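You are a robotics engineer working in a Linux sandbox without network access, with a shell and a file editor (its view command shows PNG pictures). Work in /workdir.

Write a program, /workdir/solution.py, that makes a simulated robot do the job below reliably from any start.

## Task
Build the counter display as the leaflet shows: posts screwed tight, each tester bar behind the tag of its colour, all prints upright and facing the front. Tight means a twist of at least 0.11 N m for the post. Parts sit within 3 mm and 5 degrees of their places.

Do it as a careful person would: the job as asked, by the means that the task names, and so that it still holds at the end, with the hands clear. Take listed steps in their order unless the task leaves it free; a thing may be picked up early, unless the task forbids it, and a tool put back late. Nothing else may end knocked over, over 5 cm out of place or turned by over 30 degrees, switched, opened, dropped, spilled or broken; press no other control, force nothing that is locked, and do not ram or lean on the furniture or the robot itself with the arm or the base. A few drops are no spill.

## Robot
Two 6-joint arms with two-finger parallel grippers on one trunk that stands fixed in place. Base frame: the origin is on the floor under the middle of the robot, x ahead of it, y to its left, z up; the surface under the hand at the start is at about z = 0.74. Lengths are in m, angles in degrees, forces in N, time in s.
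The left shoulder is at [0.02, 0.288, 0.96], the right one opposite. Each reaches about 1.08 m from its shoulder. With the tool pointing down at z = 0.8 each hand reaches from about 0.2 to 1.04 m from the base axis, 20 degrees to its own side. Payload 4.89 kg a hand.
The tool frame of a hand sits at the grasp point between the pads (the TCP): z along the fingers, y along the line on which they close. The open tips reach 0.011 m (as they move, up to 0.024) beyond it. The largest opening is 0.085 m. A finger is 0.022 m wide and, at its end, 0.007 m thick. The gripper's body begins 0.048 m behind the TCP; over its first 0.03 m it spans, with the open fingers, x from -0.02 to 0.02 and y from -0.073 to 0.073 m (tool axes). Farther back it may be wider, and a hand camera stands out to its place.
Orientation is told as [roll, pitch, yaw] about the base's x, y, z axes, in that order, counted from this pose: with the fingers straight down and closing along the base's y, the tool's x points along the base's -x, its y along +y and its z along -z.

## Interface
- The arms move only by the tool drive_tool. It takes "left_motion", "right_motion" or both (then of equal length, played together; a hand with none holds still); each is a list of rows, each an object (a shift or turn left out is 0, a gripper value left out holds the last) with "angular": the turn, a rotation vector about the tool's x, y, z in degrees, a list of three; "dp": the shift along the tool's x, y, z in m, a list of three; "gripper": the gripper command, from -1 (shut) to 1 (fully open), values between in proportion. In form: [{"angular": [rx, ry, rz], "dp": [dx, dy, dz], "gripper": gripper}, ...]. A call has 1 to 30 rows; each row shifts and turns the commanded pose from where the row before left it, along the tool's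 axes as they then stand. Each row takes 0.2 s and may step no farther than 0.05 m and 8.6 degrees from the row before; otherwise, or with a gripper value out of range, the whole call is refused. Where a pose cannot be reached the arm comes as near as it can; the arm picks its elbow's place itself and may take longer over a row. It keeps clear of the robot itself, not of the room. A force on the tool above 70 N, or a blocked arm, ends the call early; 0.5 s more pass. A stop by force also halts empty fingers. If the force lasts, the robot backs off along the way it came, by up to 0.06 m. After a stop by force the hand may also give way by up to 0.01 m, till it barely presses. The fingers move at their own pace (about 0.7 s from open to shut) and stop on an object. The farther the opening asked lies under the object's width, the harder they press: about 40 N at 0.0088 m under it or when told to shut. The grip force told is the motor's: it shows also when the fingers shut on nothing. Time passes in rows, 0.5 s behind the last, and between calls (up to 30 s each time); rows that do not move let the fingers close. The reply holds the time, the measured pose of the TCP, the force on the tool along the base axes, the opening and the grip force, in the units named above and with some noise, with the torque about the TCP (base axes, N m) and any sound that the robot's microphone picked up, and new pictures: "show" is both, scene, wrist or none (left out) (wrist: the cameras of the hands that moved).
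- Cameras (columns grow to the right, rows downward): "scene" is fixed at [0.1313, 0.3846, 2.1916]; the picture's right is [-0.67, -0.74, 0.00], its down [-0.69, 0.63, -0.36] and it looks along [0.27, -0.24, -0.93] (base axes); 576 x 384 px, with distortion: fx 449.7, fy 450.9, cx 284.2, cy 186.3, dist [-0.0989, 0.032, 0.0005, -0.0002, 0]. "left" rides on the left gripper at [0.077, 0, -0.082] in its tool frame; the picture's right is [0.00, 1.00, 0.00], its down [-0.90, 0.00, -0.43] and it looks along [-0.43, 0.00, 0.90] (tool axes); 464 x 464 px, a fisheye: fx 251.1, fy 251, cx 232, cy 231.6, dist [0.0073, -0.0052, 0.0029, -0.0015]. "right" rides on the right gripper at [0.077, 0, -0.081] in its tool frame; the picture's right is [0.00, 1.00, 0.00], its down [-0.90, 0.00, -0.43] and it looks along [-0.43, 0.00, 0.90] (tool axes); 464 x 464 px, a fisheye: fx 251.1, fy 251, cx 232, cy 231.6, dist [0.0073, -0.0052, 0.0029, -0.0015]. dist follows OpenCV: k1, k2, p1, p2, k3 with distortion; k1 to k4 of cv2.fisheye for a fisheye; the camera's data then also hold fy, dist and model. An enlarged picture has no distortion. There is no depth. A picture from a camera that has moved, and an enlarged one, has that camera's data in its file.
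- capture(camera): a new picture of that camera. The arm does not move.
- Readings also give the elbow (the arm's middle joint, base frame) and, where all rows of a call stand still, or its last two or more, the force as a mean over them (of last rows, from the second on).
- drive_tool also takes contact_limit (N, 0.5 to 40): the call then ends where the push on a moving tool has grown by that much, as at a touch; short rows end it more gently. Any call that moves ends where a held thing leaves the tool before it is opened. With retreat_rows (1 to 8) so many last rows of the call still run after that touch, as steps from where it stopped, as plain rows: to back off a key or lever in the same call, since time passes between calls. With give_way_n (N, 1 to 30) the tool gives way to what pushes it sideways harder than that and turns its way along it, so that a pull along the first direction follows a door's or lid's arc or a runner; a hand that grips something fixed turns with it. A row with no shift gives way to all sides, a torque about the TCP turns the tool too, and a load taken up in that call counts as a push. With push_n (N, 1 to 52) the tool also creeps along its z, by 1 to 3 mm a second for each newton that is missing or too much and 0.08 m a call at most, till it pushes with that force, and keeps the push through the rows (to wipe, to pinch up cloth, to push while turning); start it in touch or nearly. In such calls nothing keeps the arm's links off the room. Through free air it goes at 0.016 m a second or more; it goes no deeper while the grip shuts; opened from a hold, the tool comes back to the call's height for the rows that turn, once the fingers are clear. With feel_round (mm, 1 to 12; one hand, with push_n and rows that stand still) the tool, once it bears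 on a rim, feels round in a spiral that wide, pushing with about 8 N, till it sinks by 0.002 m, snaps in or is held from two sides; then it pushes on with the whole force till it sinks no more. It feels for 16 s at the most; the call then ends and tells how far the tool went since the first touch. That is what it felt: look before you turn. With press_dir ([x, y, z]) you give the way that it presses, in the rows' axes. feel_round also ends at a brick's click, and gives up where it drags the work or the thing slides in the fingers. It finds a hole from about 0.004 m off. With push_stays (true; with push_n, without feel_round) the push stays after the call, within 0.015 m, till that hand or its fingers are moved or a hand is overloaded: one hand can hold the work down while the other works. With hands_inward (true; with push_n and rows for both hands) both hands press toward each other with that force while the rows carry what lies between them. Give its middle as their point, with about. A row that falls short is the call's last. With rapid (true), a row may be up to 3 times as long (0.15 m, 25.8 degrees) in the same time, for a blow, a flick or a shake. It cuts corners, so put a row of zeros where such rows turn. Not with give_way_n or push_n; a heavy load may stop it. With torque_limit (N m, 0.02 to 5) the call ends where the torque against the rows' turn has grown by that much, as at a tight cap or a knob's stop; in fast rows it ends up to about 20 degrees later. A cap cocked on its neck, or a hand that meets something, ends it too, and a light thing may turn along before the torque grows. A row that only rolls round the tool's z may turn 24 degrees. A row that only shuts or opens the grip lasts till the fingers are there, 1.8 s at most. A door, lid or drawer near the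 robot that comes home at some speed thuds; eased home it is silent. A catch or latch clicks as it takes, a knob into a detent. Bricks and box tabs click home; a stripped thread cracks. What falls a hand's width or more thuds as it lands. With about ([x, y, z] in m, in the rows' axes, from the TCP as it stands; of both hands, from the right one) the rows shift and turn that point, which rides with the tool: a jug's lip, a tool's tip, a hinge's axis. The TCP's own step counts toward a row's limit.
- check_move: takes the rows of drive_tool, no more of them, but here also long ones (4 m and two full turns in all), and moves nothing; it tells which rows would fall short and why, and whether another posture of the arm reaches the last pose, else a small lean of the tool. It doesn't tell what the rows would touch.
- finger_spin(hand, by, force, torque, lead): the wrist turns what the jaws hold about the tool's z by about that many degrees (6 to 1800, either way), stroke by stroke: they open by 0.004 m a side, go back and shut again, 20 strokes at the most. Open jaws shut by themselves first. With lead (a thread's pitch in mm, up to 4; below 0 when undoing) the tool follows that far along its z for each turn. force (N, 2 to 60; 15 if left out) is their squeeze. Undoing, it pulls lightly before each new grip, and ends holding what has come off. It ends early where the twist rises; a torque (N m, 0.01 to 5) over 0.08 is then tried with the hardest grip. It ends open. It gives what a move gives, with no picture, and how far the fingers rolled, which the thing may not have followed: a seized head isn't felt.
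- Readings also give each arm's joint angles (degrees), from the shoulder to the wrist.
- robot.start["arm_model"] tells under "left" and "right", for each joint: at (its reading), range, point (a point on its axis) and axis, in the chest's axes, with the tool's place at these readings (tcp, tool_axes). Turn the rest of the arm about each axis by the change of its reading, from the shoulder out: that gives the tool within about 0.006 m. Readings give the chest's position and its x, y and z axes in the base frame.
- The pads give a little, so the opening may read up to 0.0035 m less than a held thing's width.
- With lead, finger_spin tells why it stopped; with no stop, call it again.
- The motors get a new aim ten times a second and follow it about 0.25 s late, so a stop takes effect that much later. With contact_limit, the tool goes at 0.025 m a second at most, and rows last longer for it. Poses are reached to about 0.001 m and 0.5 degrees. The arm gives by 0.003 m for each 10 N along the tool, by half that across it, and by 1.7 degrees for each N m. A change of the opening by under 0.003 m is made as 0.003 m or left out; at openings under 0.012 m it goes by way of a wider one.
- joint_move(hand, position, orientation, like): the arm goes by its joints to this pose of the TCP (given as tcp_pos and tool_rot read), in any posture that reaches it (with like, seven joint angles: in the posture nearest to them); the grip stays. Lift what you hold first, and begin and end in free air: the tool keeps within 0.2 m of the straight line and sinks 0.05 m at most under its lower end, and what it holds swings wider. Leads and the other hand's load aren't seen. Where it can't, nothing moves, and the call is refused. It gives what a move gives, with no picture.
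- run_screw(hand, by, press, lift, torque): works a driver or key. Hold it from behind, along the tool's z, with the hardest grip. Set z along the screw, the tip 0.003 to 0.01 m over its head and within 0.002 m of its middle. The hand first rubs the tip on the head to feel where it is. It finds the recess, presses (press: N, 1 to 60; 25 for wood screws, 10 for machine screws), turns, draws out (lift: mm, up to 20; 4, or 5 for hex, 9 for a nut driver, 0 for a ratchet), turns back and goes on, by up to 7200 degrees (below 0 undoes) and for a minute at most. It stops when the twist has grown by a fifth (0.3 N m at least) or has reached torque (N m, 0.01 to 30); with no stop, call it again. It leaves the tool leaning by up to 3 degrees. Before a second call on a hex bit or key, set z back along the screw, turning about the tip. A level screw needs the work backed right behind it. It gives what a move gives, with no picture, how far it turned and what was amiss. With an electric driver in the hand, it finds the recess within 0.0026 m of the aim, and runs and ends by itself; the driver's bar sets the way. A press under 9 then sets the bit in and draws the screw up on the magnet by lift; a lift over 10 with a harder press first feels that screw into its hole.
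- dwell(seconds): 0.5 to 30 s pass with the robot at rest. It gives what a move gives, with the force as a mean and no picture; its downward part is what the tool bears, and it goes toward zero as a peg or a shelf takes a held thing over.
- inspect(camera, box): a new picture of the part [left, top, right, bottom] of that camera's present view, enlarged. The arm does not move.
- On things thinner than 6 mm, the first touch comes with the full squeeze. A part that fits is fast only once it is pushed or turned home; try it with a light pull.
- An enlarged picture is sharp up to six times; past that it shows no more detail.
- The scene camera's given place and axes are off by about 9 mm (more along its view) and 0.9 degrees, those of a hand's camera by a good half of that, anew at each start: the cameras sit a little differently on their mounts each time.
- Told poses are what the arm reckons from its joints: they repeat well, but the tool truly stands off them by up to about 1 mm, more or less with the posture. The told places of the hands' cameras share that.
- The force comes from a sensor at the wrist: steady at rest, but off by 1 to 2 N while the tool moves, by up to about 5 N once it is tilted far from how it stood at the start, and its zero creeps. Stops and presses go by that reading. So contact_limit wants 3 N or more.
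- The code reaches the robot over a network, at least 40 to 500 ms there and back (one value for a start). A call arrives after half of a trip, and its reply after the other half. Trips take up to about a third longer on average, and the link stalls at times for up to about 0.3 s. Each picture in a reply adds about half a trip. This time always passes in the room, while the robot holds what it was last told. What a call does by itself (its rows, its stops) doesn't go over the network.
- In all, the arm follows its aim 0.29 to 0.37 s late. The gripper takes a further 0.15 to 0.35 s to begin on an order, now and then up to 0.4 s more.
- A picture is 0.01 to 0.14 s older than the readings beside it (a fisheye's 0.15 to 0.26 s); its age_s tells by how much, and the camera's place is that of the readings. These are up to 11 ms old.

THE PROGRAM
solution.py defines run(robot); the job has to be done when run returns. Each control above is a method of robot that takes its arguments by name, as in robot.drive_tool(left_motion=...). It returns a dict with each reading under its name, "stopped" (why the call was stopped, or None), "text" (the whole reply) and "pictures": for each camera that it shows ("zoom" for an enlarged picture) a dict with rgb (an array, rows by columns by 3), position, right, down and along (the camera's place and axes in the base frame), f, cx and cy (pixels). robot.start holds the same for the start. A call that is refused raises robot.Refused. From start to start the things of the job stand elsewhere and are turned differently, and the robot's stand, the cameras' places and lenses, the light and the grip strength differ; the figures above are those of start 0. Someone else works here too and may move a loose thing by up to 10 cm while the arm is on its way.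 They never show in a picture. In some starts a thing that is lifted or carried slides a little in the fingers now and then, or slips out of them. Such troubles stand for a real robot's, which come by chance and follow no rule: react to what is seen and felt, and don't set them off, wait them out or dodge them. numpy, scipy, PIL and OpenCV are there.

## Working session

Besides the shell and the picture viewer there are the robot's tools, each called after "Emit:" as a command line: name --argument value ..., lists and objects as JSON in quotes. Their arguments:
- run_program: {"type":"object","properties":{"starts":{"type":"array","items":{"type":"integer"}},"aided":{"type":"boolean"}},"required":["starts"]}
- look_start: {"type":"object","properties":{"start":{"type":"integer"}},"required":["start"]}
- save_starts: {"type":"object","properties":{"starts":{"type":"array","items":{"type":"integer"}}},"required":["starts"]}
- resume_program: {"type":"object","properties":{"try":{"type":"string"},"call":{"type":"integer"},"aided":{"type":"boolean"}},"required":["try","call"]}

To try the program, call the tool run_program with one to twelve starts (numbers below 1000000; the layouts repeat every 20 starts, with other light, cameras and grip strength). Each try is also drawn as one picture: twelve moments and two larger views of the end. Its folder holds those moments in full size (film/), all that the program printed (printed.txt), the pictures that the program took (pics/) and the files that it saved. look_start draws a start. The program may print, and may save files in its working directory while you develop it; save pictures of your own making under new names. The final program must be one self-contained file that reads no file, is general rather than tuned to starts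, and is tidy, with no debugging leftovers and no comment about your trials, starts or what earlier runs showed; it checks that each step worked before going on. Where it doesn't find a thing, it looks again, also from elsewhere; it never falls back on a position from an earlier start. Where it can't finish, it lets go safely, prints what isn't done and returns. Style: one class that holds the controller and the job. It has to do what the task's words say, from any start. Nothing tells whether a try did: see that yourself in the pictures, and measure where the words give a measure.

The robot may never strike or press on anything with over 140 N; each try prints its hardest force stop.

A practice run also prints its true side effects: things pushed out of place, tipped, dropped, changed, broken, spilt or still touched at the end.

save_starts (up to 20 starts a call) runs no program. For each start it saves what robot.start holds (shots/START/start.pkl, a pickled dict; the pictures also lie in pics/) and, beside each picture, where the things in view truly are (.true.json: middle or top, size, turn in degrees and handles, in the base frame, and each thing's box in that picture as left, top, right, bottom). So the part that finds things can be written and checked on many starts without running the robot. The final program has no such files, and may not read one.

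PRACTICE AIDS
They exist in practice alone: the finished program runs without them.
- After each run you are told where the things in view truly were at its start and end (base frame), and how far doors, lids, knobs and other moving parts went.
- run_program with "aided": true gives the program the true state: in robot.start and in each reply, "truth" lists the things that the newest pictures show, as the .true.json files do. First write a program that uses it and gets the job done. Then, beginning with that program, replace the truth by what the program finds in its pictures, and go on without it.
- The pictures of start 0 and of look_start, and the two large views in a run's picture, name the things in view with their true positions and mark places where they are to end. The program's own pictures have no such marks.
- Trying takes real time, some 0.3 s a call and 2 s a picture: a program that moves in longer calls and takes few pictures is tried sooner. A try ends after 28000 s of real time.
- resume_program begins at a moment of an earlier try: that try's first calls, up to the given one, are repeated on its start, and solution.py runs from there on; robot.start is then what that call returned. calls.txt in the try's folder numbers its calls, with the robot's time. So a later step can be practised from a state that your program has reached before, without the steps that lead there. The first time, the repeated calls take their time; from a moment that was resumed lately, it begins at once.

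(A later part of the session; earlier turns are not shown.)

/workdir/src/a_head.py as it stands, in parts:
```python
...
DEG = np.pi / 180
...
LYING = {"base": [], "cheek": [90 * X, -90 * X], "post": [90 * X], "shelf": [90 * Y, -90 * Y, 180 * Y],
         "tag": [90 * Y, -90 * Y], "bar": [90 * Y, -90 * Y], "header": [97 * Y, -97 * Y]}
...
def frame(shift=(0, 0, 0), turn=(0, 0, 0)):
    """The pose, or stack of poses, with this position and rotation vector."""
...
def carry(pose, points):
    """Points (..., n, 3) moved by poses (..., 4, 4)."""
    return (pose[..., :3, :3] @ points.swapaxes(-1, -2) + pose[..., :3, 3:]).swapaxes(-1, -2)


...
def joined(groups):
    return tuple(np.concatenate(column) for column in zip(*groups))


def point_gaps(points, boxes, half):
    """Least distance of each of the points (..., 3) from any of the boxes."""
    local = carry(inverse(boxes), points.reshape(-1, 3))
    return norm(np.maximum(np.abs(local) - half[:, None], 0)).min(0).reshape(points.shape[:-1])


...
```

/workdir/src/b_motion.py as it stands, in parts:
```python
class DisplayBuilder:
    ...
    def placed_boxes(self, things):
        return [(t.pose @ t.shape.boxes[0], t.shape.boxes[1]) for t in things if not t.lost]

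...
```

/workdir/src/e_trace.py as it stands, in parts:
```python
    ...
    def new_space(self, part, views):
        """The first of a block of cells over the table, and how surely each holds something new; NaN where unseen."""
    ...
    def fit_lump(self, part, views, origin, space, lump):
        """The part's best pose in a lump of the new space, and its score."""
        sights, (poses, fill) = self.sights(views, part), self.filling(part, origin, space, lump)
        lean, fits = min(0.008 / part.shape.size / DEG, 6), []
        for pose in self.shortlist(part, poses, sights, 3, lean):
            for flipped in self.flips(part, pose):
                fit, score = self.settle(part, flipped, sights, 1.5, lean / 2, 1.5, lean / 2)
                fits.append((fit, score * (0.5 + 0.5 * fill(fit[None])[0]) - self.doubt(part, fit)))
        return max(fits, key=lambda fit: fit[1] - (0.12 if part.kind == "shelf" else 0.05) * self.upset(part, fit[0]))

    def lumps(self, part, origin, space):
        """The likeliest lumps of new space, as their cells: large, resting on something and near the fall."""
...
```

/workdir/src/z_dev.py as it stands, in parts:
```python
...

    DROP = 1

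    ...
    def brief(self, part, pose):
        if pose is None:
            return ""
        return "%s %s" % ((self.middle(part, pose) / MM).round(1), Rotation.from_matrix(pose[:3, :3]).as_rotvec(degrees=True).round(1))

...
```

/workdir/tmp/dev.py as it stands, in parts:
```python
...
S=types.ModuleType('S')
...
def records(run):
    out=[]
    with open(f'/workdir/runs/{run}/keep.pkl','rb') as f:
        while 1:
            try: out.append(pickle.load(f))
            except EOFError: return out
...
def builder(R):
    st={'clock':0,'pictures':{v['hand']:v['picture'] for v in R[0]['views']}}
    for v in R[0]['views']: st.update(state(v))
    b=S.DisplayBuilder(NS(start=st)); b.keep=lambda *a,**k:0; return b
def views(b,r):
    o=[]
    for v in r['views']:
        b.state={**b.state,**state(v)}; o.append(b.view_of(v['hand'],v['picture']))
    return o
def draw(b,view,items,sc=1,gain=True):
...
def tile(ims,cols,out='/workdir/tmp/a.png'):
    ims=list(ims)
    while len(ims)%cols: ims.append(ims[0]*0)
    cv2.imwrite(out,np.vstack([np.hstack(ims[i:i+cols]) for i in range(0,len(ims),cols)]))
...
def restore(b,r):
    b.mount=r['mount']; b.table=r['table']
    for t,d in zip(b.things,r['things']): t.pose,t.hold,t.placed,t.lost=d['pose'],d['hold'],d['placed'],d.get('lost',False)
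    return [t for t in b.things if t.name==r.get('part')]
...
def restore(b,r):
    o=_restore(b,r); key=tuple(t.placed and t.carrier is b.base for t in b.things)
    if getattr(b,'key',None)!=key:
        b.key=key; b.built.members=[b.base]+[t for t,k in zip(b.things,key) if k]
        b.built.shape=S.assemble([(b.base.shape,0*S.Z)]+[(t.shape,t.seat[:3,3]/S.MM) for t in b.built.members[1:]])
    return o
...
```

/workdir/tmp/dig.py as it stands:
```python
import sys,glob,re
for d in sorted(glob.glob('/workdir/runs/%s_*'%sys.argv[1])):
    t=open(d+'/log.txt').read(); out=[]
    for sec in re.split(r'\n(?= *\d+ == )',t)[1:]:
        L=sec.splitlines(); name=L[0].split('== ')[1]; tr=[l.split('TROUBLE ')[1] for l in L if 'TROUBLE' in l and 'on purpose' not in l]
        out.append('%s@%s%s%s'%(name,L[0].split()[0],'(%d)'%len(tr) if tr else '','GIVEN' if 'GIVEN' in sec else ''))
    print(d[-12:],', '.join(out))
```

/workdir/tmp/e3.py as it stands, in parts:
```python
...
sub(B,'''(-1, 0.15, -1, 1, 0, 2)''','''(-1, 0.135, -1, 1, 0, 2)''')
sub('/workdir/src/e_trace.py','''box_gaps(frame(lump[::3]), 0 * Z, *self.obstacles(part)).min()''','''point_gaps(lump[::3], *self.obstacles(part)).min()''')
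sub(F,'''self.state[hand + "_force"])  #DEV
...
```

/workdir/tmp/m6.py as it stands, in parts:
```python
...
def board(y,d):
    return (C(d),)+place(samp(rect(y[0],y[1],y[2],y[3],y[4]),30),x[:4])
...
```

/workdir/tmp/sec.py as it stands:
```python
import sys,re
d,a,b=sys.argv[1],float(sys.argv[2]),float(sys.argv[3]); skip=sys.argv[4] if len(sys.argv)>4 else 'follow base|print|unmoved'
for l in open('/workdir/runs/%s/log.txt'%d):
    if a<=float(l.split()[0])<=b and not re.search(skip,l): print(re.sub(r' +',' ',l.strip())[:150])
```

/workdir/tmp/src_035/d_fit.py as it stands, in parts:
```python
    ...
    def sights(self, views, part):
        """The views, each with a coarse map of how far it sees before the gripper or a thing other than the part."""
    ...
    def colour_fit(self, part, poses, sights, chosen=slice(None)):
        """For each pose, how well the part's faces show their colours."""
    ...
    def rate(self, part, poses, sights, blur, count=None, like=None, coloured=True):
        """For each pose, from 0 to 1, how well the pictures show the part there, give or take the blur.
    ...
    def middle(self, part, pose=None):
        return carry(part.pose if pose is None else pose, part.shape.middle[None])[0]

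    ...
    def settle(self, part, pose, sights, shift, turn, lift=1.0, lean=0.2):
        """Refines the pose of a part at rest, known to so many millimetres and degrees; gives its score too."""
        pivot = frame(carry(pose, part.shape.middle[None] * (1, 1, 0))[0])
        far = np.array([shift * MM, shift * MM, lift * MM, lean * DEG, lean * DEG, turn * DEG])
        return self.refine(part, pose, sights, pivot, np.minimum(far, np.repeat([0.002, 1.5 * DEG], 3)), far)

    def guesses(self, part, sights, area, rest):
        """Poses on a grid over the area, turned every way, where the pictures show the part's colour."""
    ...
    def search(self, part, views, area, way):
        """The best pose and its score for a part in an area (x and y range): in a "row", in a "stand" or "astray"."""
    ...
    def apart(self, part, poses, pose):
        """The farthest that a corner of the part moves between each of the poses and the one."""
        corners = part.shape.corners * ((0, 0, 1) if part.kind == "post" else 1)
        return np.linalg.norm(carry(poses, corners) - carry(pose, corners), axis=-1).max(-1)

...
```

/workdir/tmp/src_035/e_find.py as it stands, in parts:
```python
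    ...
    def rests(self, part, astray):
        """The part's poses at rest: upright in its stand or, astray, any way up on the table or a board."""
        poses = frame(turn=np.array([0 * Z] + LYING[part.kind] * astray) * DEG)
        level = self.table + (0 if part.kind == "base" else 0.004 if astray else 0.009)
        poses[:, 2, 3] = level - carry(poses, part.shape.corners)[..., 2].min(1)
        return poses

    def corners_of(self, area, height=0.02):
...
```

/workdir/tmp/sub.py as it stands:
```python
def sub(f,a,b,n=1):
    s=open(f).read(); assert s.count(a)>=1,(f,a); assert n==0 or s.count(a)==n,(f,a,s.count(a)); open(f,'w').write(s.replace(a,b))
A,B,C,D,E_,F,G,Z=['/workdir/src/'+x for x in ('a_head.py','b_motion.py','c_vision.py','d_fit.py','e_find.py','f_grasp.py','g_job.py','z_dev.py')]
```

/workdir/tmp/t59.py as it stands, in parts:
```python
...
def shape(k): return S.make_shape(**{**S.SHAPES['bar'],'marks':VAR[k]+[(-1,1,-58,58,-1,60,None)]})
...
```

```bash
cd /workdir; python tmp/dig.py 037 | cut -c1-220
```

```text
037_start220 cheek@168(1), cheek@469(2)
037_start225 cheek@243, cheek@478, post@618, post@926, shelf@1234, shelf@1406, mint tag@1585, rose tag@1751, charcoal tag@1925, oat tag@2093(1), mint bar@2535, rose bar@2696, charcoal bar@2828, oat bar@2995, header@3203
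037_start228 cheek@184, cheek@362, post@586, post@907, shelf@1205, shelf@1365, mint tag@1505, rose tag@1658, charcoal tag@1806(2), oat tag@2204(4), mint bar@2791, rose bar@2897, charcoal bar@3033(1), oat bar@3275, header
037_start231 cheek@192, cheek@332, post@503, post@812, shelf@1095, shelf@1249, mint tag@1408, rose tag@1560, charcoal tag@1746, oat tag@1857(3)GIVEN, mint bar@2346(1), rose bar@2594, charcoal bar@2746(1), oat bar@3005, h
037_start236 cheek@218, cheek@477, post@676, post@970, shelf@1270, shelf@1435(3)
037_start238 cheek@185, cheek@348, post@503, post@813, shelf@1088, shelf@1238, mint tag@1342, rose tag@1483, charcoal tag@1588, oat tag@1728(1), mint bar@1957, rose bar@2109(3), rose bar@2663, charcoal bar@2761, oat bar@
```

```bash
cd /workdir; tail -n +38 runs/037_start220/log.txt | grep -v "search .* row" | cut -c1-170 | tail -42
```

```text
 338  peck [0.4 -0.2] [0.4 -0.1 12.1] [-0.5, -0.7, -0.8]
 341  peck [0.4 -0.8] [0.2 -1.1 11.7] [0.3, -0.9, -0.1]
 344  !stop right stopped in row 4 (right hand): the held thing left the tool; [-0.005 -0. 0.002] [-0.003 0.004 0.006] [0.5451, 0.1659, 0.9095] [0.4, 0.0, -0.6]
 345  TROUBLE the cheek has left the fingers
 368  unmoved 360 0.82
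 391  trace cheek 0.58 9128 [543. 288.8 800.3] [-8.4 0.3 -1.3] | err [-1. 0.8 -0.7] y-91.0 t9
 391  plan cheek left cost 4.4 width 0.01 along [0. 0. -1.] [-52. 0. 37.]
 408  follow cheek 0.59 [-0.9 -0.2 1.1] [-0.3 -0.9 -0.1] | err [-2. 0.6 0.4] y-91.0 t9
 414  shut left 0.0099 21.5 [-0.6, 1.3, -1.1]
 419  hold cheek 0.45 [0.7 -0.3 -0.5] [0. 0.1 -0.1] | err [-1.5 0.3 0.1] y-90.0 t1
 419  follow base 0.63 [-1.5 -0.4 -1.3] [0. -0.1 -0.3] | err [-1.7 -0.3 0.] y-90.0 t0
 424  hold cheek 0.50 [0. -0.3 0.1] [0.1 -0.6 0.] | err [-1.6 0.2 0.4] y-90.0 t1
 424  follow base 0.57 [0.3 0.1 -0.2] [-0. -0.1 0.] | err [-1.4 -0.2 -0.2] y-90.0 t0
 429  peck [0. 0.] [0.1 -0.2 21.1] [-0.3, 0.6, 0.3]
 434  hold cheek 0.44 [1.3 0.2 7.] [-0. 1.9 -0.] | err [0.2 0.9 -1.4] y-90.0 t1
 434  follow base 0.64 [-0. -0.1 0.5] [0. -0.6 -0.1] | err [-1.5 -0.3 0.3] y-90.0 t0
 439  hold cheek 0.47 [-0.4 -0.5 0.3] [0.1 -0. -0.] | err [0.1 0.6 -1.7] y-90.0 t1
 439  follow base 0.56 [-0.1 -0. -0.4] [0.1 0.2 0.1] | err [-1.6 -0.3 -0.1] y-90.0 t0
 445  peck [0. 0.] [0.4 0.2 21.6] [0.0, 0.8, 0.2]
 448  peck [-0.2 -0.2] [-0.1 -0.8 11.2] [-0.6, 0.7, -1.0]
 450  peck [-0.4 0.2] [-0.2 0.3 12.] [-0.8, 0.3, -0.4]
 453  peck [-0.6 -0.2] [-0.1 -0.3 9.9] [-0.8, 1.2, -1.2]
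 459  peck [-0.8 0.] [-0.3 0. 0.] [-0.2, 0.7, -0.9]
 469  follow base 0.57 [-0.7 0.3 0.2] [0. 0. -0.3] | err [-2.2 0. 0.] y-90.0 t0
 469  seated cheek 0.57 0.32 [-1.4 -3.3 4.6] [2.8 -3.7 -0.5] | err [-0.2 0.2 0.1] y-90.0 t0
 469 == cheek
 485  plan cheek left cost 0.0 width 0.01 along [0. 0. -1.] [22. 0. 88.]
 492  follow cheek 0.07 [0.1 -0.6 0.9] [-0.1 0. -0.6] | err [2.1 54. 35.8] y-92.0 t88
 511  unmoved 360 0.01
 530  search cheek stand 0.20 [541.5 288.1 800.9] [12.9 15.2 176.2]
 530  search cheek astray 0.19 [538.6 278.4 790.6] [3.7 -14.5 177.6]
 557  search cheek stand 0.20 [399.1 339.4 802.9] [1.2 -2.6 87.8]
 557  search cheek astray 0.23 [569.1 244.7 748.6] [-8.8 129.9 -118.8]
 585  closer cheek 0.00 
 585  TROUBLE nowhere
 608  unmoved 360 0.02
 626  search cheek stand 0.19 [551.3 287.7 800.] [1.8 16.1 175.6]
 626  search cheek astray 0.22 [556. 259.8 754.1] [71.8 67.2 69.9]
 656  search cheek stand 0.19 [542.8 268.2 800.5] [-4.6 -22.7 173.]
 656  search cheek astray 0.24 [570.1 247.1 747.] [-2.8 133.5 -116.9]
 680  closer cheek 0.15 [555.8 213.3 762.] [77.2 10.4 7.5]
 680  TROUBLE nowhere
```

```bash
cd /workdir; python tmp/sec.py runs/037_start236 1270 2200 "peck|row" | cut -c1-165; echo; tail -22 runs/037_start238/log.txt | cut -c1-165
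```

```text
3126  trace header 0.49 12596 [722. 76.3 765.6] [-2.3 95.5 1.7] | err [-0. -0.7 -0.4] y-88.0 t99
3126  TROUBLE no hand can get at the header
3184  unmoved 296 0.98
3219  trace header 0.43 12726 [721.7 76.4 765.7] [-2.3 96.3 1.7] | err [-0.3 -0.6 -0.3] y-88.0 t99
3219  TROUBLE no hand can get at the header
3276  unmoved 296 0.98
3306  trace header 0.34 12769 [721.7 76.3 765.3] [-2.6 93.6 1.5] | err [-0.3 -0.7 -0.7] y-88.0 t99
3306  TROUBLE no hand can get at the header
3363  unmoved 296 0.98
3392  trace header 0.35 12703 [721.6 76.6 759.9] [-1.1 73.7 2.5] | err [-0.4 -0.4 -6.1] y-88.0 t99
3392  TROUBLE no hand can get at the header
3449  unmoved 296 0.97
3485  trace header 0.27 12970 [721.7 76.4 766.] [-2.8 93.3 1.6] | err [-0.3 -0.6 -0.] y-88.0 t99
3485  TROUBLE no hand can get at the header
3542  unmoved 295 0.97
3572  trace header 0.26 12805 [721.7 76.5 766.8] [-2.7 96.3 1.2] | err [-0.3 -0.5 0.8] y-88.0 t99
3572  TROUBLE no hand can get at the header
3629  unmoved 296 0.97
3658  trace header 0.19 12850 [721.8 76. 767.2] [-1.7 98.2 2.2] | err [-0.2 -1. 1.2] y-88.0 t99
3683  search header astray 0.00 
3699  search header astray 0.00 
3699  TROUBLE nowhereTraceback (most recent call last):
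  File "/workdir/tmp/sec.py", line 3, in <module>
    for l in open('/workdir/runs/%s/log.txt'%d):
             ~~~~^^^^^^^^^^^^^^^^^^^^^^^^^^^^^^
FileNotFoundError: [Errno 2] No such file or directory: '/workdir/runs/runs/037_start236/log.txt'
```

```bash
cd /workdir; python tmp/sec.py 037_start236 1270 2200 "row" | cut -c1-160 | head -64
```

```text
1270 follow base 0.58 [0.2 0.7 0.3] [0. -0.1 -0.2] | err [1.2 -0.1 1.5] y-90.0 t0
1270 seated post 0.59 0.00 [0. 0. 0.] [0. 0. 0.] | err [1.6 0.3 1.6] y95.0 t0
1270 == shelf
1293 plan shelf left cost 0.5 width 0.056 along [0. -0. -1.] [0. 0. 23.]
1304 follow shelf 0.76 [0.1 0.6 0.1] [0.2 0.5 0.] | err [0.6 -0.7 0.7] y179.0 t0
1311 shut left 0.056 37.6 [-0.2, 0.9, -0.2]
1324 DROP shelf [585.3 78. 907.] [-0.1 0.3 0.4]
1327 TROUBLE dropped on purpose
1351 unmoved 360 0.94
1377 trace shelf 0.75 23679 [594.7 77.1 793.7] [-0. 23.2 -0.1] | err [0.7 -0.9 -0.3] y-90.0 t24
1377 plan shelf left cost 0.7 width 0.056 along [0. -0. -1.] [0. 0. 26.]
1396 follow shelf 0.67 [0.3 -0.8 0.1] [0.3 0.5 -0.] | err [0.9 -1.7 -0.1] y-90.0 t24
1404 shut left 0.056 37.2 [-0.4, 0.8, -0.1]
1409 hold shelf 0.72 [-0.4 0.2 -0.2] [-0. 0.1 0.] | err [-0. -2.1 0.4] y-90.0 t1
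1409 follow base 0.58 [-0.6 -0.5 -1.3] [0.3 0. -0.4] | err [0.4 -1.3 -0.] y-90.0 t0
1414 hold shelf 0.71 [0.4 -0.2 0.4] [-0. 0.1 -0.1] | err [0.4 -1.6 0.1] y-90.0 t0
1414 follow base 0.55 [0.1 0. -0.1] [0. -0. 0.] | err [0.5 -1.3 -0.2] y-90.0 t0
1423 peck [0. 0.] [0.4 0.2 -0.] [-0.4, 0.4, 0.0]
1435 follow base 0.74 [-0. 0.4 0.4] [-0.1 -0.1 0.1] | err [0.5 -0.8 0.3] y-90.0 t0
1435 seated shelf 0.77 0.49 [0.3 0.2 0.1] [-0.1 0.5 -179.9] | err [0.1 -1.9 0.9] y-90.0 t0
1435 == shelf
1452 plan shelf left cost 1.5 width 0.056 along [0. -0.5 -0.87] [0. 8. 24.]
1461 follow shelf 0.72 [-0.8 1.1 0.1] [-0.6 0.1 0.2] | err [-0.4 -0.9 0.6] y8.0 t6
1468 shut left 0.056 37.7 [-0.2, 0.8, -0.9]
1480 DROP shelf [650. 87.2 906.1] [0.5 0.4 2.]
1484 TROUBLE dropped on purpose
1503 unmoved 360 1.0
1528 trace shelf 0.23 3998 [580.4 81.2 775.4] [-10.8 10.3 -1.5] | err [-2.6 1.2 -7.6] y-90.0 t0
1560 search shelf stand 0.00
1560 search shelf astray 0.00
1578 search shelf stand 0.14 [600.8 287.4 758.8] [8.7 -4.8 90.6]
1578 search shelf astray 0.00
1578 TROUBLE nowhere
1614 unmoved 360 1.0
1640 trace shelf 0.37 4190 [580.8 81.6 776.1] [169. -1.1 -8.8] | err [-2.2 1.6 -6.9] y-90.0 t0
1640 plan shelf left cost 9.3 width 0.056 along [0. -0.26 0.97] [0. 3. -1.]
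1661 follow shelf 0.47 [3.1 4.1 3.9] [-0.2 -0.1 -1.5] | err [0.8 5.7 -0.5] y-90.0 t0
1661 plan shelf right cost 9.1 width 0.056 along [0. -0.26 0.97] [0. 3. -1.]
1675 follow shelf 0.37 [1.8 0. 1.1] [-1.2 1.5 -0.7] | err [2.6 5.7 0.6] y-90.0 t0
1682 shut right 0.0588 37.5 [-2.1, 1.3, 2.3]
1684 hold shelf 0.06 [0.1 -0. 0.5] [-0.3 -0. 0.] | err [3. 7.1 3.5] y-92.0 t5
1695 hold shelf 0.05 [0.1 1.4 0.4] [-0. -0.1 -0.2] | err [3.5 -3.5 -3.8] y158.0 t64
1698 !swerve left 0.025
1714 shut left 0.056 36.8 [0.0, 2.8, -0.8]
1738 hold shelf 0.05 [-0.8 -0.6 -0.1] [0.1 -0. -0.1] | err [0.3 -5.9 -5.1] y90.0 t168
1738 follow base 0.05 [-0.2 1. -0.5] [0. 0. -0.3] | err [0.3 -0.3 -0.7] y-90.0 t0
1764 search base stand 0.42 [642.8 78.7 757.2] [-0.1 -0.1 0.1]
1775 closer base 0.42 [642.8 78.7 757.1] [-0.1 -0.1 0.1]
1775 search base astray 0.42 [642.9 78.6 757.1] [-0.1 -0.1 0.1]
1804 hold shelf 0.03 [-0.9 0.7 0.8] [0.2 0.1 -0.3] | err [0.5 -0.9 9.5] y90.0 t4
1804 follow base 0.09 [0.4 -1. 0.6] [0. 0. -0.9] | err [2.3 -1.3 1.7] y-90.0 t0
1808 hold shelf 0.03 [0.6 -0.2 -0.1] [-0.2 -0.1 0.4] | err [1.3 -1.5 10.2] y90.0 t4
1808 follow base 0.10 [0.1 -1.2 -0.] [-0.1 -0. -0.7] | err [1.9 -1.5 1.1] y-90.0 t0
1815 peck [0. 0.] [0.7 -0.7 19.5] [-0.1, 0.5, 0.5]
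1820 hold shelf 0.02 [0.1 -0.4 -0.1] [-0.1 -0.1 -0.] | err [0.2 -1.5 2.9] y89.0 t2
1820 follow base 0.24 [-1.9 -0.6 -1.] [0.1 0.1 -0.2] | err [-0.1 -0.9 0.2] y-90.0 t0
1845 search base stand 0.42 [642.8 78.9 757.] [-0.1 -0.1 0.1]
1855 closer base 0.42 [642.8 78.9 757.] [-0.1 -0.1 0.1]
1855 search base astray 0.42 [642.8 78.9 757.] [-0.1 -0.1 0.1]
1884 hold shelf 0.06 [-0.4 0.3 -9.2] [-0. -0.4 0.1] | err [0.5 -0.8 -6.1] y90.0 t2
1884 follow base 0.11 [-2.4 0.1 0.6] [0.1 -0. -0.9] | err [-0.7 -0. 1.5] y-90.0 t0
1888 hold shelf 0.02 [0.4 0.1 -0.2] [0.2 0. 0.] | err [0.4 -0.3 2.9] y90.0 t2
1888 follow base 0.14 [1.3 -2. -0.5] [-0.1 -0. -0.3] | err [3. -2.1 0.4] y-90.0 t0
1897 peck [0. 0.] [-0.4 -0.3 1.] [-1.6, 0.2, 0.4]
```

```bash
cd /workdir/tmp; cat t79.py; python t79.py 037_start236 1440 1530; python sec.py 037_start236 1897 2200 "row|peck|hold|follow" | cut -c1-160
```

```text
from dev import *
run,a,c=sys.argv[1],float(sys.argv[2]),float(sys.argv[3])
R=records(run); ims=[]
for r in R:
    if a<=r['clock']<=c and (len(sys.argv)<5 or r['name'] in sys.argv[4]):
        print(r['name'],r['clock'],len(r['views']))
        for v in r['views']:
            im=v['picture']['rgb'][::-1,::-1,::-1]; im=np.clip(im*(190/np.percentile(im,97)),0,255).astype(np.uint8); ims.append(cv2.resize(im,(400,400)))
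tile(ims[:8],4)
over 1452.3 3
approach 1460.6 2
before 1502.8 3
again 1502.8 3
over 1528.3 4
1908 seated shelf 0.20 0.27 [1.4 1.5 15.6] [1.3 -3.1 2.4] | err [-0.6 -1.2 1.3] y90.0 t0
1914 seated shelf 0.21 0.24 [1.5 0.2 15.1] [-0.1 -1.1 -0.] | err [-0. -1.1 0.9] y90.0 t0
1921 seated shelf 0.14 0.23 [1.3 0.5 14.5] [0.8 -0.6 -0.2] | err [-0.2 -0.6 1.] y90.0 t0
1921 TROUBLE the shelf doesn't sit in its place
1945 unmoved 360 1.0
1970 trace shelf 0.70 74022 [656.6 84.6 861.8] [179.9 -0.1 4.5] | err [0.6 -1.4 0.8] y90.0 t180
1970 plan shelf right cost 9.3 width 0.056 along [0. 0. 1.] [0. -0. -1.]
2004 shut right 0.0563 37.3 [0.6, -0.2, 1.1]
2016 !swerve left 0.025
2029 shut left 0.0563 36.9 [-2.1, 0.1, -0.7]
2079 search base stand 0.26 [642.8 78.9 757.2] [-0.1 -0.1 0.1]
2087 closer base 0.17 [642.4 75. 763.2] [-0.2 0.1 0.9]
2087 search base astray 0.14 [639.3 81.3 768.] [-0.2 0.1 -179.1]
2115 search base stand 0.29 [643. 79.4 756.] [-0. -0.2 0.1]
2124 closer base 0.29 [643. 79.2 756.6] [-0. -0.2 0.1]
2124 search base astray 0.29 [643. 79.3 756.8] [0. -0.2 0.1]
2124 TROUBLE nowhere
```

View /workdir/tmp/a.png

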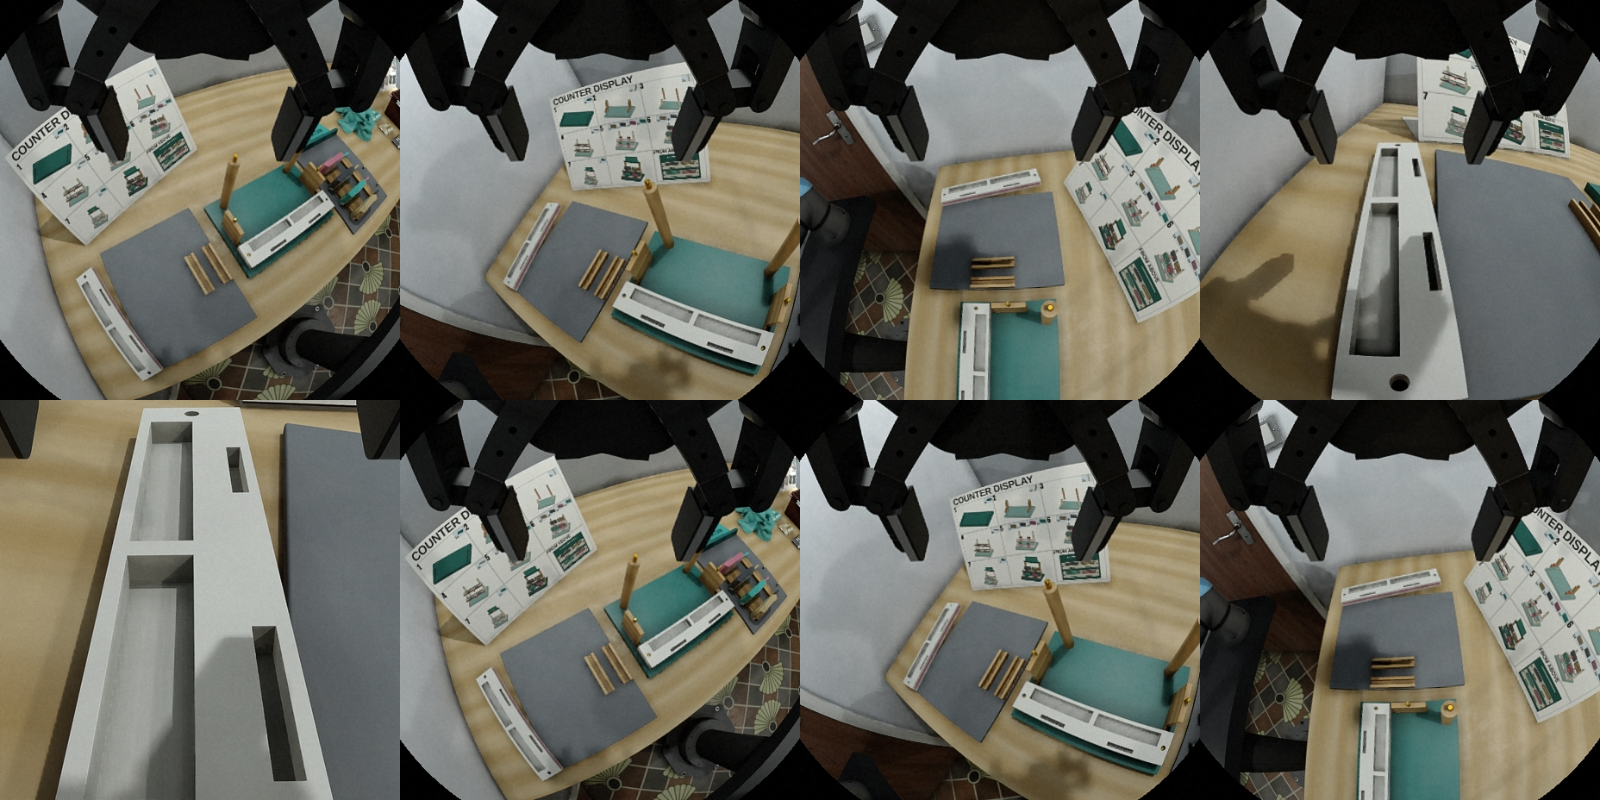

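```bash
cd /workdir/tmp; python t79.py 037_start236 1500 1530 again,over
```

```text
again 1502.8 3
over 1528.3 4
```

View /workdir/tmp/a.png

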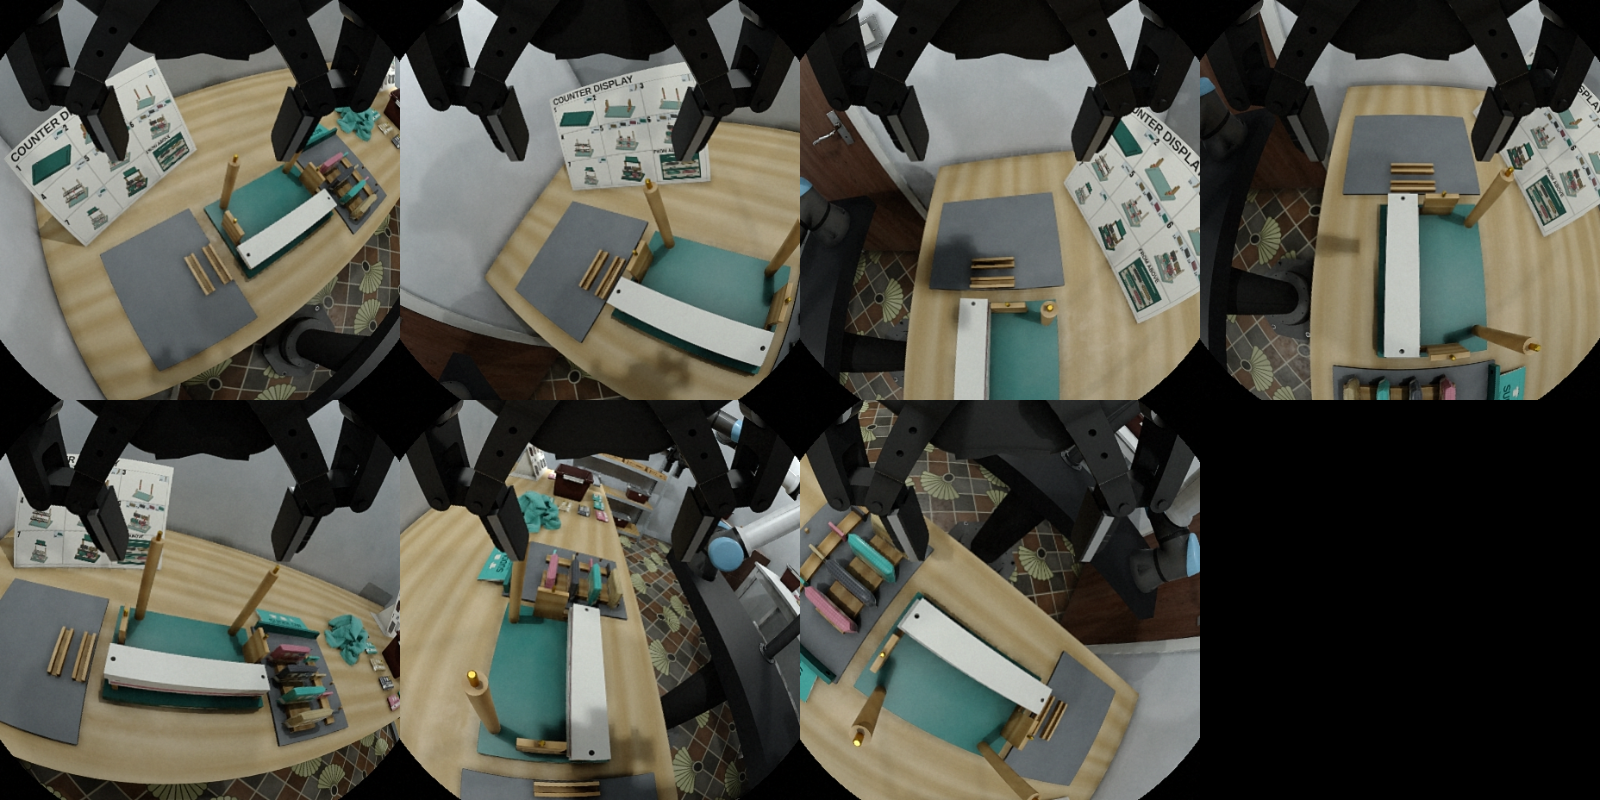

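```bash
cd /workdir/tmp; python sec.py 037_start231 1857 2346 "row|peck" | cut -c1-150 | head -50; python t79.py 037_start231 1900 2000 over
```

```text
1857 follow shelf 0.57 [-0.1 0.6 -0.] [0.1 0.1 0.1] | err [-1.6 1.5 2.5] y-90.0 t0
1857 seated charcoal tag 0.65 0.35 [-1.4 -1.4 3.7] [13. 0.3 2.8] | err [-2.3 1.2 3.1] y-90.0 t0
1857 print charcoal tag [1.17 -0.6 -1. -1.]
1857 == oat tag
1875 plan oat tag right cost 0.3 width 0.006 along [0. -0. -1.] [0. 0. 39.]
1890 follow oat tag 0.79 [-0.5 0. 1.5] [0.1 -0.1 -0.4] | err [-1.7 -0.2 3.6] y-87.0 t0
1896 shut right 0.0059 40.3 [-0.3, -0.6, 0.1]
1902 DROP oat tag [617.1 -220.8 897.2] [-0.2 -0.1 2.4]
1906 TROUBLE dropped on purpose
1926 unmoved 280 0.65
1946 search oat tag stand 0.39 [617.2 -224.7 761.4] [-0.1 -0. -176.4]
1961 closer oat tag 0.56 [617.1 -216.4 764.1] [0.1 0. -177.4]
1978 TROUBLE no hand can get at the oat tag
2031 unmoved 107 0.01
2049 search oat tag stand 0.31 [617.2 -224.9 763.7] [-3.8 0.8 2.9]
2066 closer oat tag 0.54 [617.3 -216.6 765.] [3. 1.5 -178.5]
2083 !ROOM charcoal bar
2100 plan charcoal bar left cost 0.0 width 0.021 along [0. -0. -1.] [0. 0. 68.]
2114 follow charcoal bar 0.50 [0.4 0.2 -2.6] [0.4 0. 0.2] | err [-1.2 0. 0.5] y-87.0 t90
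2121 shut left 0.0209 41.9 [0.3, -1.2, 1.1]
2135 TROUBLE no hand could take the oat tag where it lay
2160 unmoved 360 0.79
2182 trace oat tag 0.23 4570 [597.4 -230.6 758.3] [168.4 4.3 -23.2] | err [-20.6 -9.6 -16.7] y-87.0 t0
2212 trace oat tag 0.22 38 [654.1 -200.8 762.3] [4.6 -33.3 8.] | err [36.1 20.2 -12.7] y-87.0 t0
2237 search oat tag stand 0.36 [620.3 -220. 765.7] [0.9 -8.9 3.7]
2255 closer oat tag 0.22 [616.8 -220.1 765.4] [1.5 -0.3 -176.9]
2255 search oat tag astray 0.46 [636. -320.3 757.9] [-76.9 62.2 66.9]
2276 closer oat tag 0.33 [633.2 -311.2 763.6] [-7.9 6.3 93.]
2294 search oat tag stand 0.39 [620.4 -220.4 765.1] [1.6 -9.6 1.6]
2311 closer oat tag 0.27 [640.2 -229.4 762.3] [-1.7 2.9 3.1]
2311 search oat tag astray 0.40 [481.5 -194.3 744.6] [-10.3 100.3 13.9]
2337 closer oat tag 0.38 [498.7 -217.3 742.7] [-124.9 -25.9 -109.3]
2337 TROUBLE nowhere
2337 GIVEN UP oat tag
2346 == mint bar
over 1945.5 3
over 1960.9 2
over 1978.5 3
```

```bash
cd /workdir/tmp; cat > e4.py <<'E'
from sub import *
T='/workdir/src/e_trace.py'
sub(E_,'''        """The part's poses at rest: upright in its stand or, astray, any way up on the table or a board."""
        poses = frame(turn=np.array([0 * Z] + LYING[part.kind] * astray) * DEG)
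        level = self.table + (0 if part.kind == "base" else 0.004 if astray else 0.009)
        poses[:, 2, 3] = level - carry(poses, part.shape.corners)[..., 2].min(1)
        return poses
''','''        """The part's poses at rest: upright or, astray, any way up; one that has gone missing also on top of a rack."""
        poses = frame(turn=np.array([0 * Z] + LYING[part.kind] * astray) * DEG)
        poses[:, 2, 3] = self.table - carry(poses, part.shape.corners)[..., 2].min(1)
        levels = [0] if part.kind == "base" else [0.004 if astray else 0.009] + [0.02] * (part.pose is not None)
        return np.concatenate([frame(level * Z) @ poses for level in levels])
''')
sub(T,'''        lean, fits = min(0.008 / part.shape.size / DEG, 6), []
''','''        boxes, half = joined(self.placed_boxes([thing for thing in self.built.members if thing is not part]))
        poses = poses[point_gaps(carry(poses, part.shape.middle[None])[:, 0], boxes, half - 0.003) > 0]
        lean, fits = min(0.008 / part.shape.size / DEG, 6), []
''')
E
python e4.py
cat > t84.py <<'E'
from dev import *
def setup(run,t):
    R=records(run); b=builder(R); b.log=print; b.error=lambda *a:''
    r=[r for r in R if r['name']=='over' and abs(r['clock']-t)<2][0]; restore(b,r); b.wood=r['wood']; return R,b,r
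for run,t,k in (('037_start220',530,2),('037_start220',557,2),('037_start231',1945.5,10),('037_start231',1961,10),('037_start231',2066,10)):
    R,b,r=setup(run,t); p=b.things[k]; V=views(b,r); p.lost=True
    print(run,t,[(np.array(x['centre'])*1e3).round() for x in r['truth'] if p.kind in x['name'] and 'board' not in x['name']])
    for way in ('stand','astray'):
        t0=time.time(); pose,s=b.search(p,V,r['area'],way); print('  ',way,'%.2f'%s,b.brief(p,pose),'%.0fs'%(time.time()-t0))
R,b,r=setup('037_start236',1528.3); p=b.things[6]
bf=[x for x in R if x['name']=='before' and abs(x['clock']-1503)<2][0]; ag=[x for x in R if x['name']=='again' and abs(x['clock']-1503)<2][0]
p.before=NS(pose=bf['pose'],area=bf['area'],views=views(b,bf)); ov=views(b,ag); V=views(b,r)
o,sp=b.new_space(p,ov); L=b.lumps(p,o,sp); print([(len(l),l.min(0)*1e3,l.max(0)*1e3) for l in L])
for _ in range(3): pose,s=b.fit_lump(p,V,o,sp,L[0]); print('%.2f'%s,b.brief(p,pose))
E
timeout 500 python -u t84.py
```

```text
037_start220 530 [array([570., 166., 797.]), array([555., 227., 765.])]
   stand 0.26 [563.2 175.7 812.2] [-0.   0.  -1.6] 7s
   astray 0.00  6s
037_start220 557 [array([570., 166., 797.]), array([555., 227., 765.])]
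   stand 0.29 [559.1 176.6 811.1] [-0.   0.  -2.3] 7s
   astray 0.21 [400.2 373.4 807.4] [ -0.1  -0.1 -91.8] 5s
037_start231 1945.5 [array([563.,  93., 794.]), array([564., -36., 794.]), array([638.,  93., 854.]), array([ 618., -221.,  775.])]
   stand 0.63 [ 617.2 -221.   777.4] [-0.  0.  3.] 5s
   astray 0.63 [ 617.2 -221.   777.4] [  -0.3   -0.  -176.6] 6s
037_start231 1961 [array([563.,  93., 794.]), array([564., -36., 794.]), array([638.,  93., 854.]), array([ 618., -221.,  775.])]
   stand 0.59 [ 616.7 -220.3  776.5] [  -0.1   -0.3 -178.1] 3s
   astray 0.58 [ 616.6 -220.3  776.8] [   0.1   -0.1 -177.6] 3s
037_start231 2066 [array([563.,  93., 794.]), array([564., -36., 794.]), array([638.,  93., 854.]), array([ 618., -221.,  775.])]
   stand 0.63 [ 616.7 -220.2  776.2] [  -0.    -0.  -178.4] 3s
   astray 0.63 [ 616.8 -220.2  776.2] [   0.    -0.1 -178. ] 4s
[(3998, array([531.44, -58.58, 743.47]), array([619.44, 241.42, 939.47]))]
0.46 [582.4  85.6 801.2] [  -1.2 -179.9    0.2]
0.46 [582.5  85.7 801.4] [  1.2 179.6  -0.5]
0.45 [582.3  85.6 801.2] [  -1.2 -178.8    0.2]
```

```bash
cd /workdir/tmp; cat > t85.py <<'E'
from dev import *
def setup(run,t):
    R=records(run); b=builder(R); b.log=print; b.error=lambda *a:''
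    r=[r for r in R if r['name']=='over' and abs(r['clock']-t)<2][0]; restore(b,r); b.wood=r['wood']; return R,b,r
R,b,r=setup('037_start220',530); p=b.things[2]; V=views(b,r); p.lost=True; sg=b.sights(V,p)
print(r['area'],[x for x in r['truth'] if 'cheek' in x['name']][1])
out=[]
for rest in b.rests(p,True)[4:]:
    for yaw in (0,np.pi):
        pose=S.frame(turn=yaw*S.Z)@rest; pose[:3,3]+=np.array([.555,.227,.765])-b.middle(p,pose)
        fit,s=b.settle(p,pose,sg,3,3,2,2); print('%.2f'%s,b.brief(p,fit),np.round(b.terms,2).ravel()); out.append((s,fit))
fit=max(out,key=lambda x:x[0])[1]
tile([draw(b,v,[(p,fit)]) for v in V],3)
print([ (b.colour_fit(p,fit[None],sg,slice(14))), b.rate(p,fit[None],sg,.004,30)])
for rest in b.rests(p,True):
    g=b.guesses(p,sg,r['area'],rest); print(len(g),b.apart(p,g,fit).min().round(4), np.sort(b.colour_fit(p,g[::20],sg,slice(14)))[[-1,-200,-1000]])
E
timeout 500 python -u t85.py
```

```text
[0.41 0.7  0.13 0.43] {'name': 'stepped cheek', 'centre': [0.555, 0.227, 0.765], 'size': [0.01, 0.132, 0.102], 'yaw': -92.0, 'tilt': 88, 'foot_top_z': [0.758, 0.772]}
0.17 [554.5 226.9 762.9] [90.2 -0.7  2. ] [0.32 0.19 0.62 0.49]
0.16 [555.9 227.2 764.3] [   0.9 -128.  -126.1] [0.24 0.39 0.64 0.49]
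0.40 [554.1 227.  763.8] [-88.   -4.3   3.6] [0.72 0.25 0.56 0.48]
0.11 [556.3 226.7 764.9] [   0.4  126.  -126.6] [0.17 0.4  0.68 0.51]
[array([0.22], dtype=float32), array([0.54], dtype=float32)]
37802 0.0872 [0.88 0.52 0.29]
31160 0.1047 [0.77 0.42 0.23]
33005 0.0156 [0.92 0.45 0.17]
37925 0.1007 [0.76 0.49 0.28]
35014 0.1037 [0.65 0.4  0.24]
33743 0.0084 [0.85 0.42 0.17]
```

View /workdir/tmp/a.png

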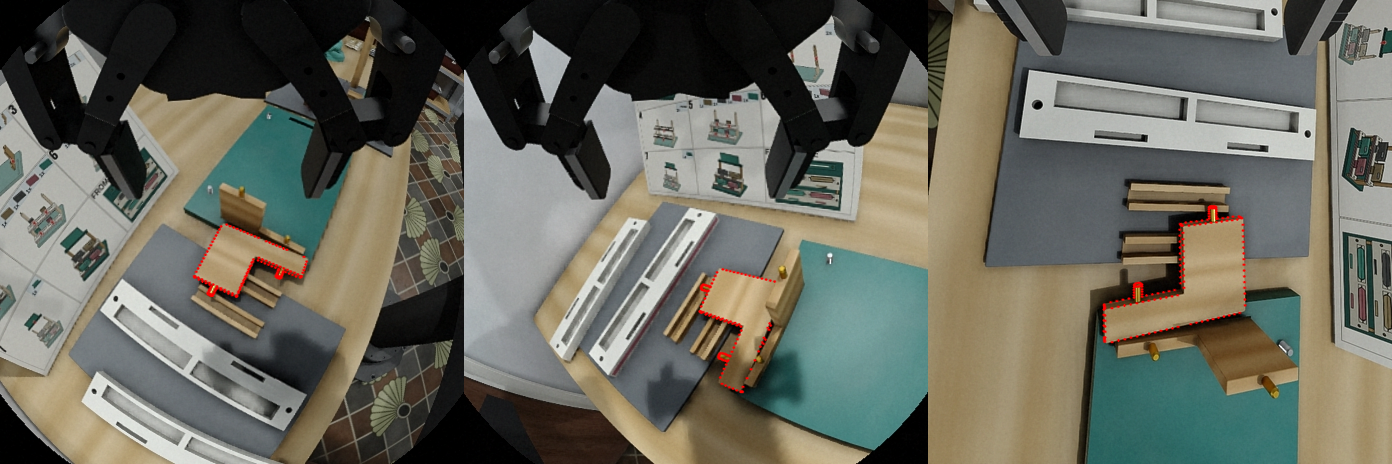

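```bash
cd /workdir; sed -i 's/^    DROP = 1/    DROP = 0/' src/z_dev.py; cp -r src tmp/src_038; cat tmp/make.py; python tmp/make.py final; python -m pyflakes solution.py 2>&1 | head; python -m pycodestyle --max-line-length=120 solution.py 2>&1 | head -3; grep -c "" solution.py; awk 'length>120{n++} END{print n" long"}' solution.py; grep -n "" src/[a-h]_*.py | grep -v "#DEV" | awk -F: '{l=$0; sub(/^[^:]*:[^:]*:/,"",l); if (length(l)>120) print $1":"$2":"length(l)}' | tr '\n' ' '
```

```text
import glob,re,sys
s=''.join(open(f).read() for f in sorted(glob.glob('/workdir/src/[a-h]_*.py'))+['/workdir/src/z_dev.py','/workdir/src/y_tail.py'])
if 'final' in sys.argv:
    s=re.sub(r'#DEV\{.*?#DEV\}\n','',s,flags=re.S); s=''.join(l for l in s.splitlines(True) if '#DEV' not in l)
open('/workdir/solution.py','w').write(s); compile(s,'s','exec'); print(len(s.splitlines()),'lines')
1804 lines
python3.13: No module named pyflakes
python3.13: No module named pycodestyle
1804
36 long
src/a_head.py:357:121 src/a_head.py:359:123 src/a_head.py:375:128 src/b_motion.py:100:121 src/b_motion.py:189:122 src/c_vision.py:50:124 src/c_vision.py:64:121 src/d_fit.py:17:122 src/d_fit.py:24:125 src/d_fit.py:83:129 src/d_fit.py:129:122 src/d_fit.py:135:122 src/d_fit.py:208:128 src/d_fit.py:223:132 src/d_fit.py:229:126 src/d_fit.py:231:121 src/d_fit.py:264:123 src/d_fit.py:276:125 src/d_fit.py:278:126 src/d_fit.py:302:125 src/d_fit.py:307:133 src/d_fit.py:324:136 src/e_find.py:37:126 src/e_find.py:81:122 src/e_find.py:119:121 src/e_trace.py:75:130 src/e_trace.py:82:124 src/e_trace.py:109:126 src/f_grasp.py:74:121 src/f_grasp.py:103:121 src/f_grasp.py:105:126 src/f_grasp.py:134:125 src/g_job.py:15:125 src/g_job.py:99:124 src/g_job.py:101:122 src/g_job.py:147:141 
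```

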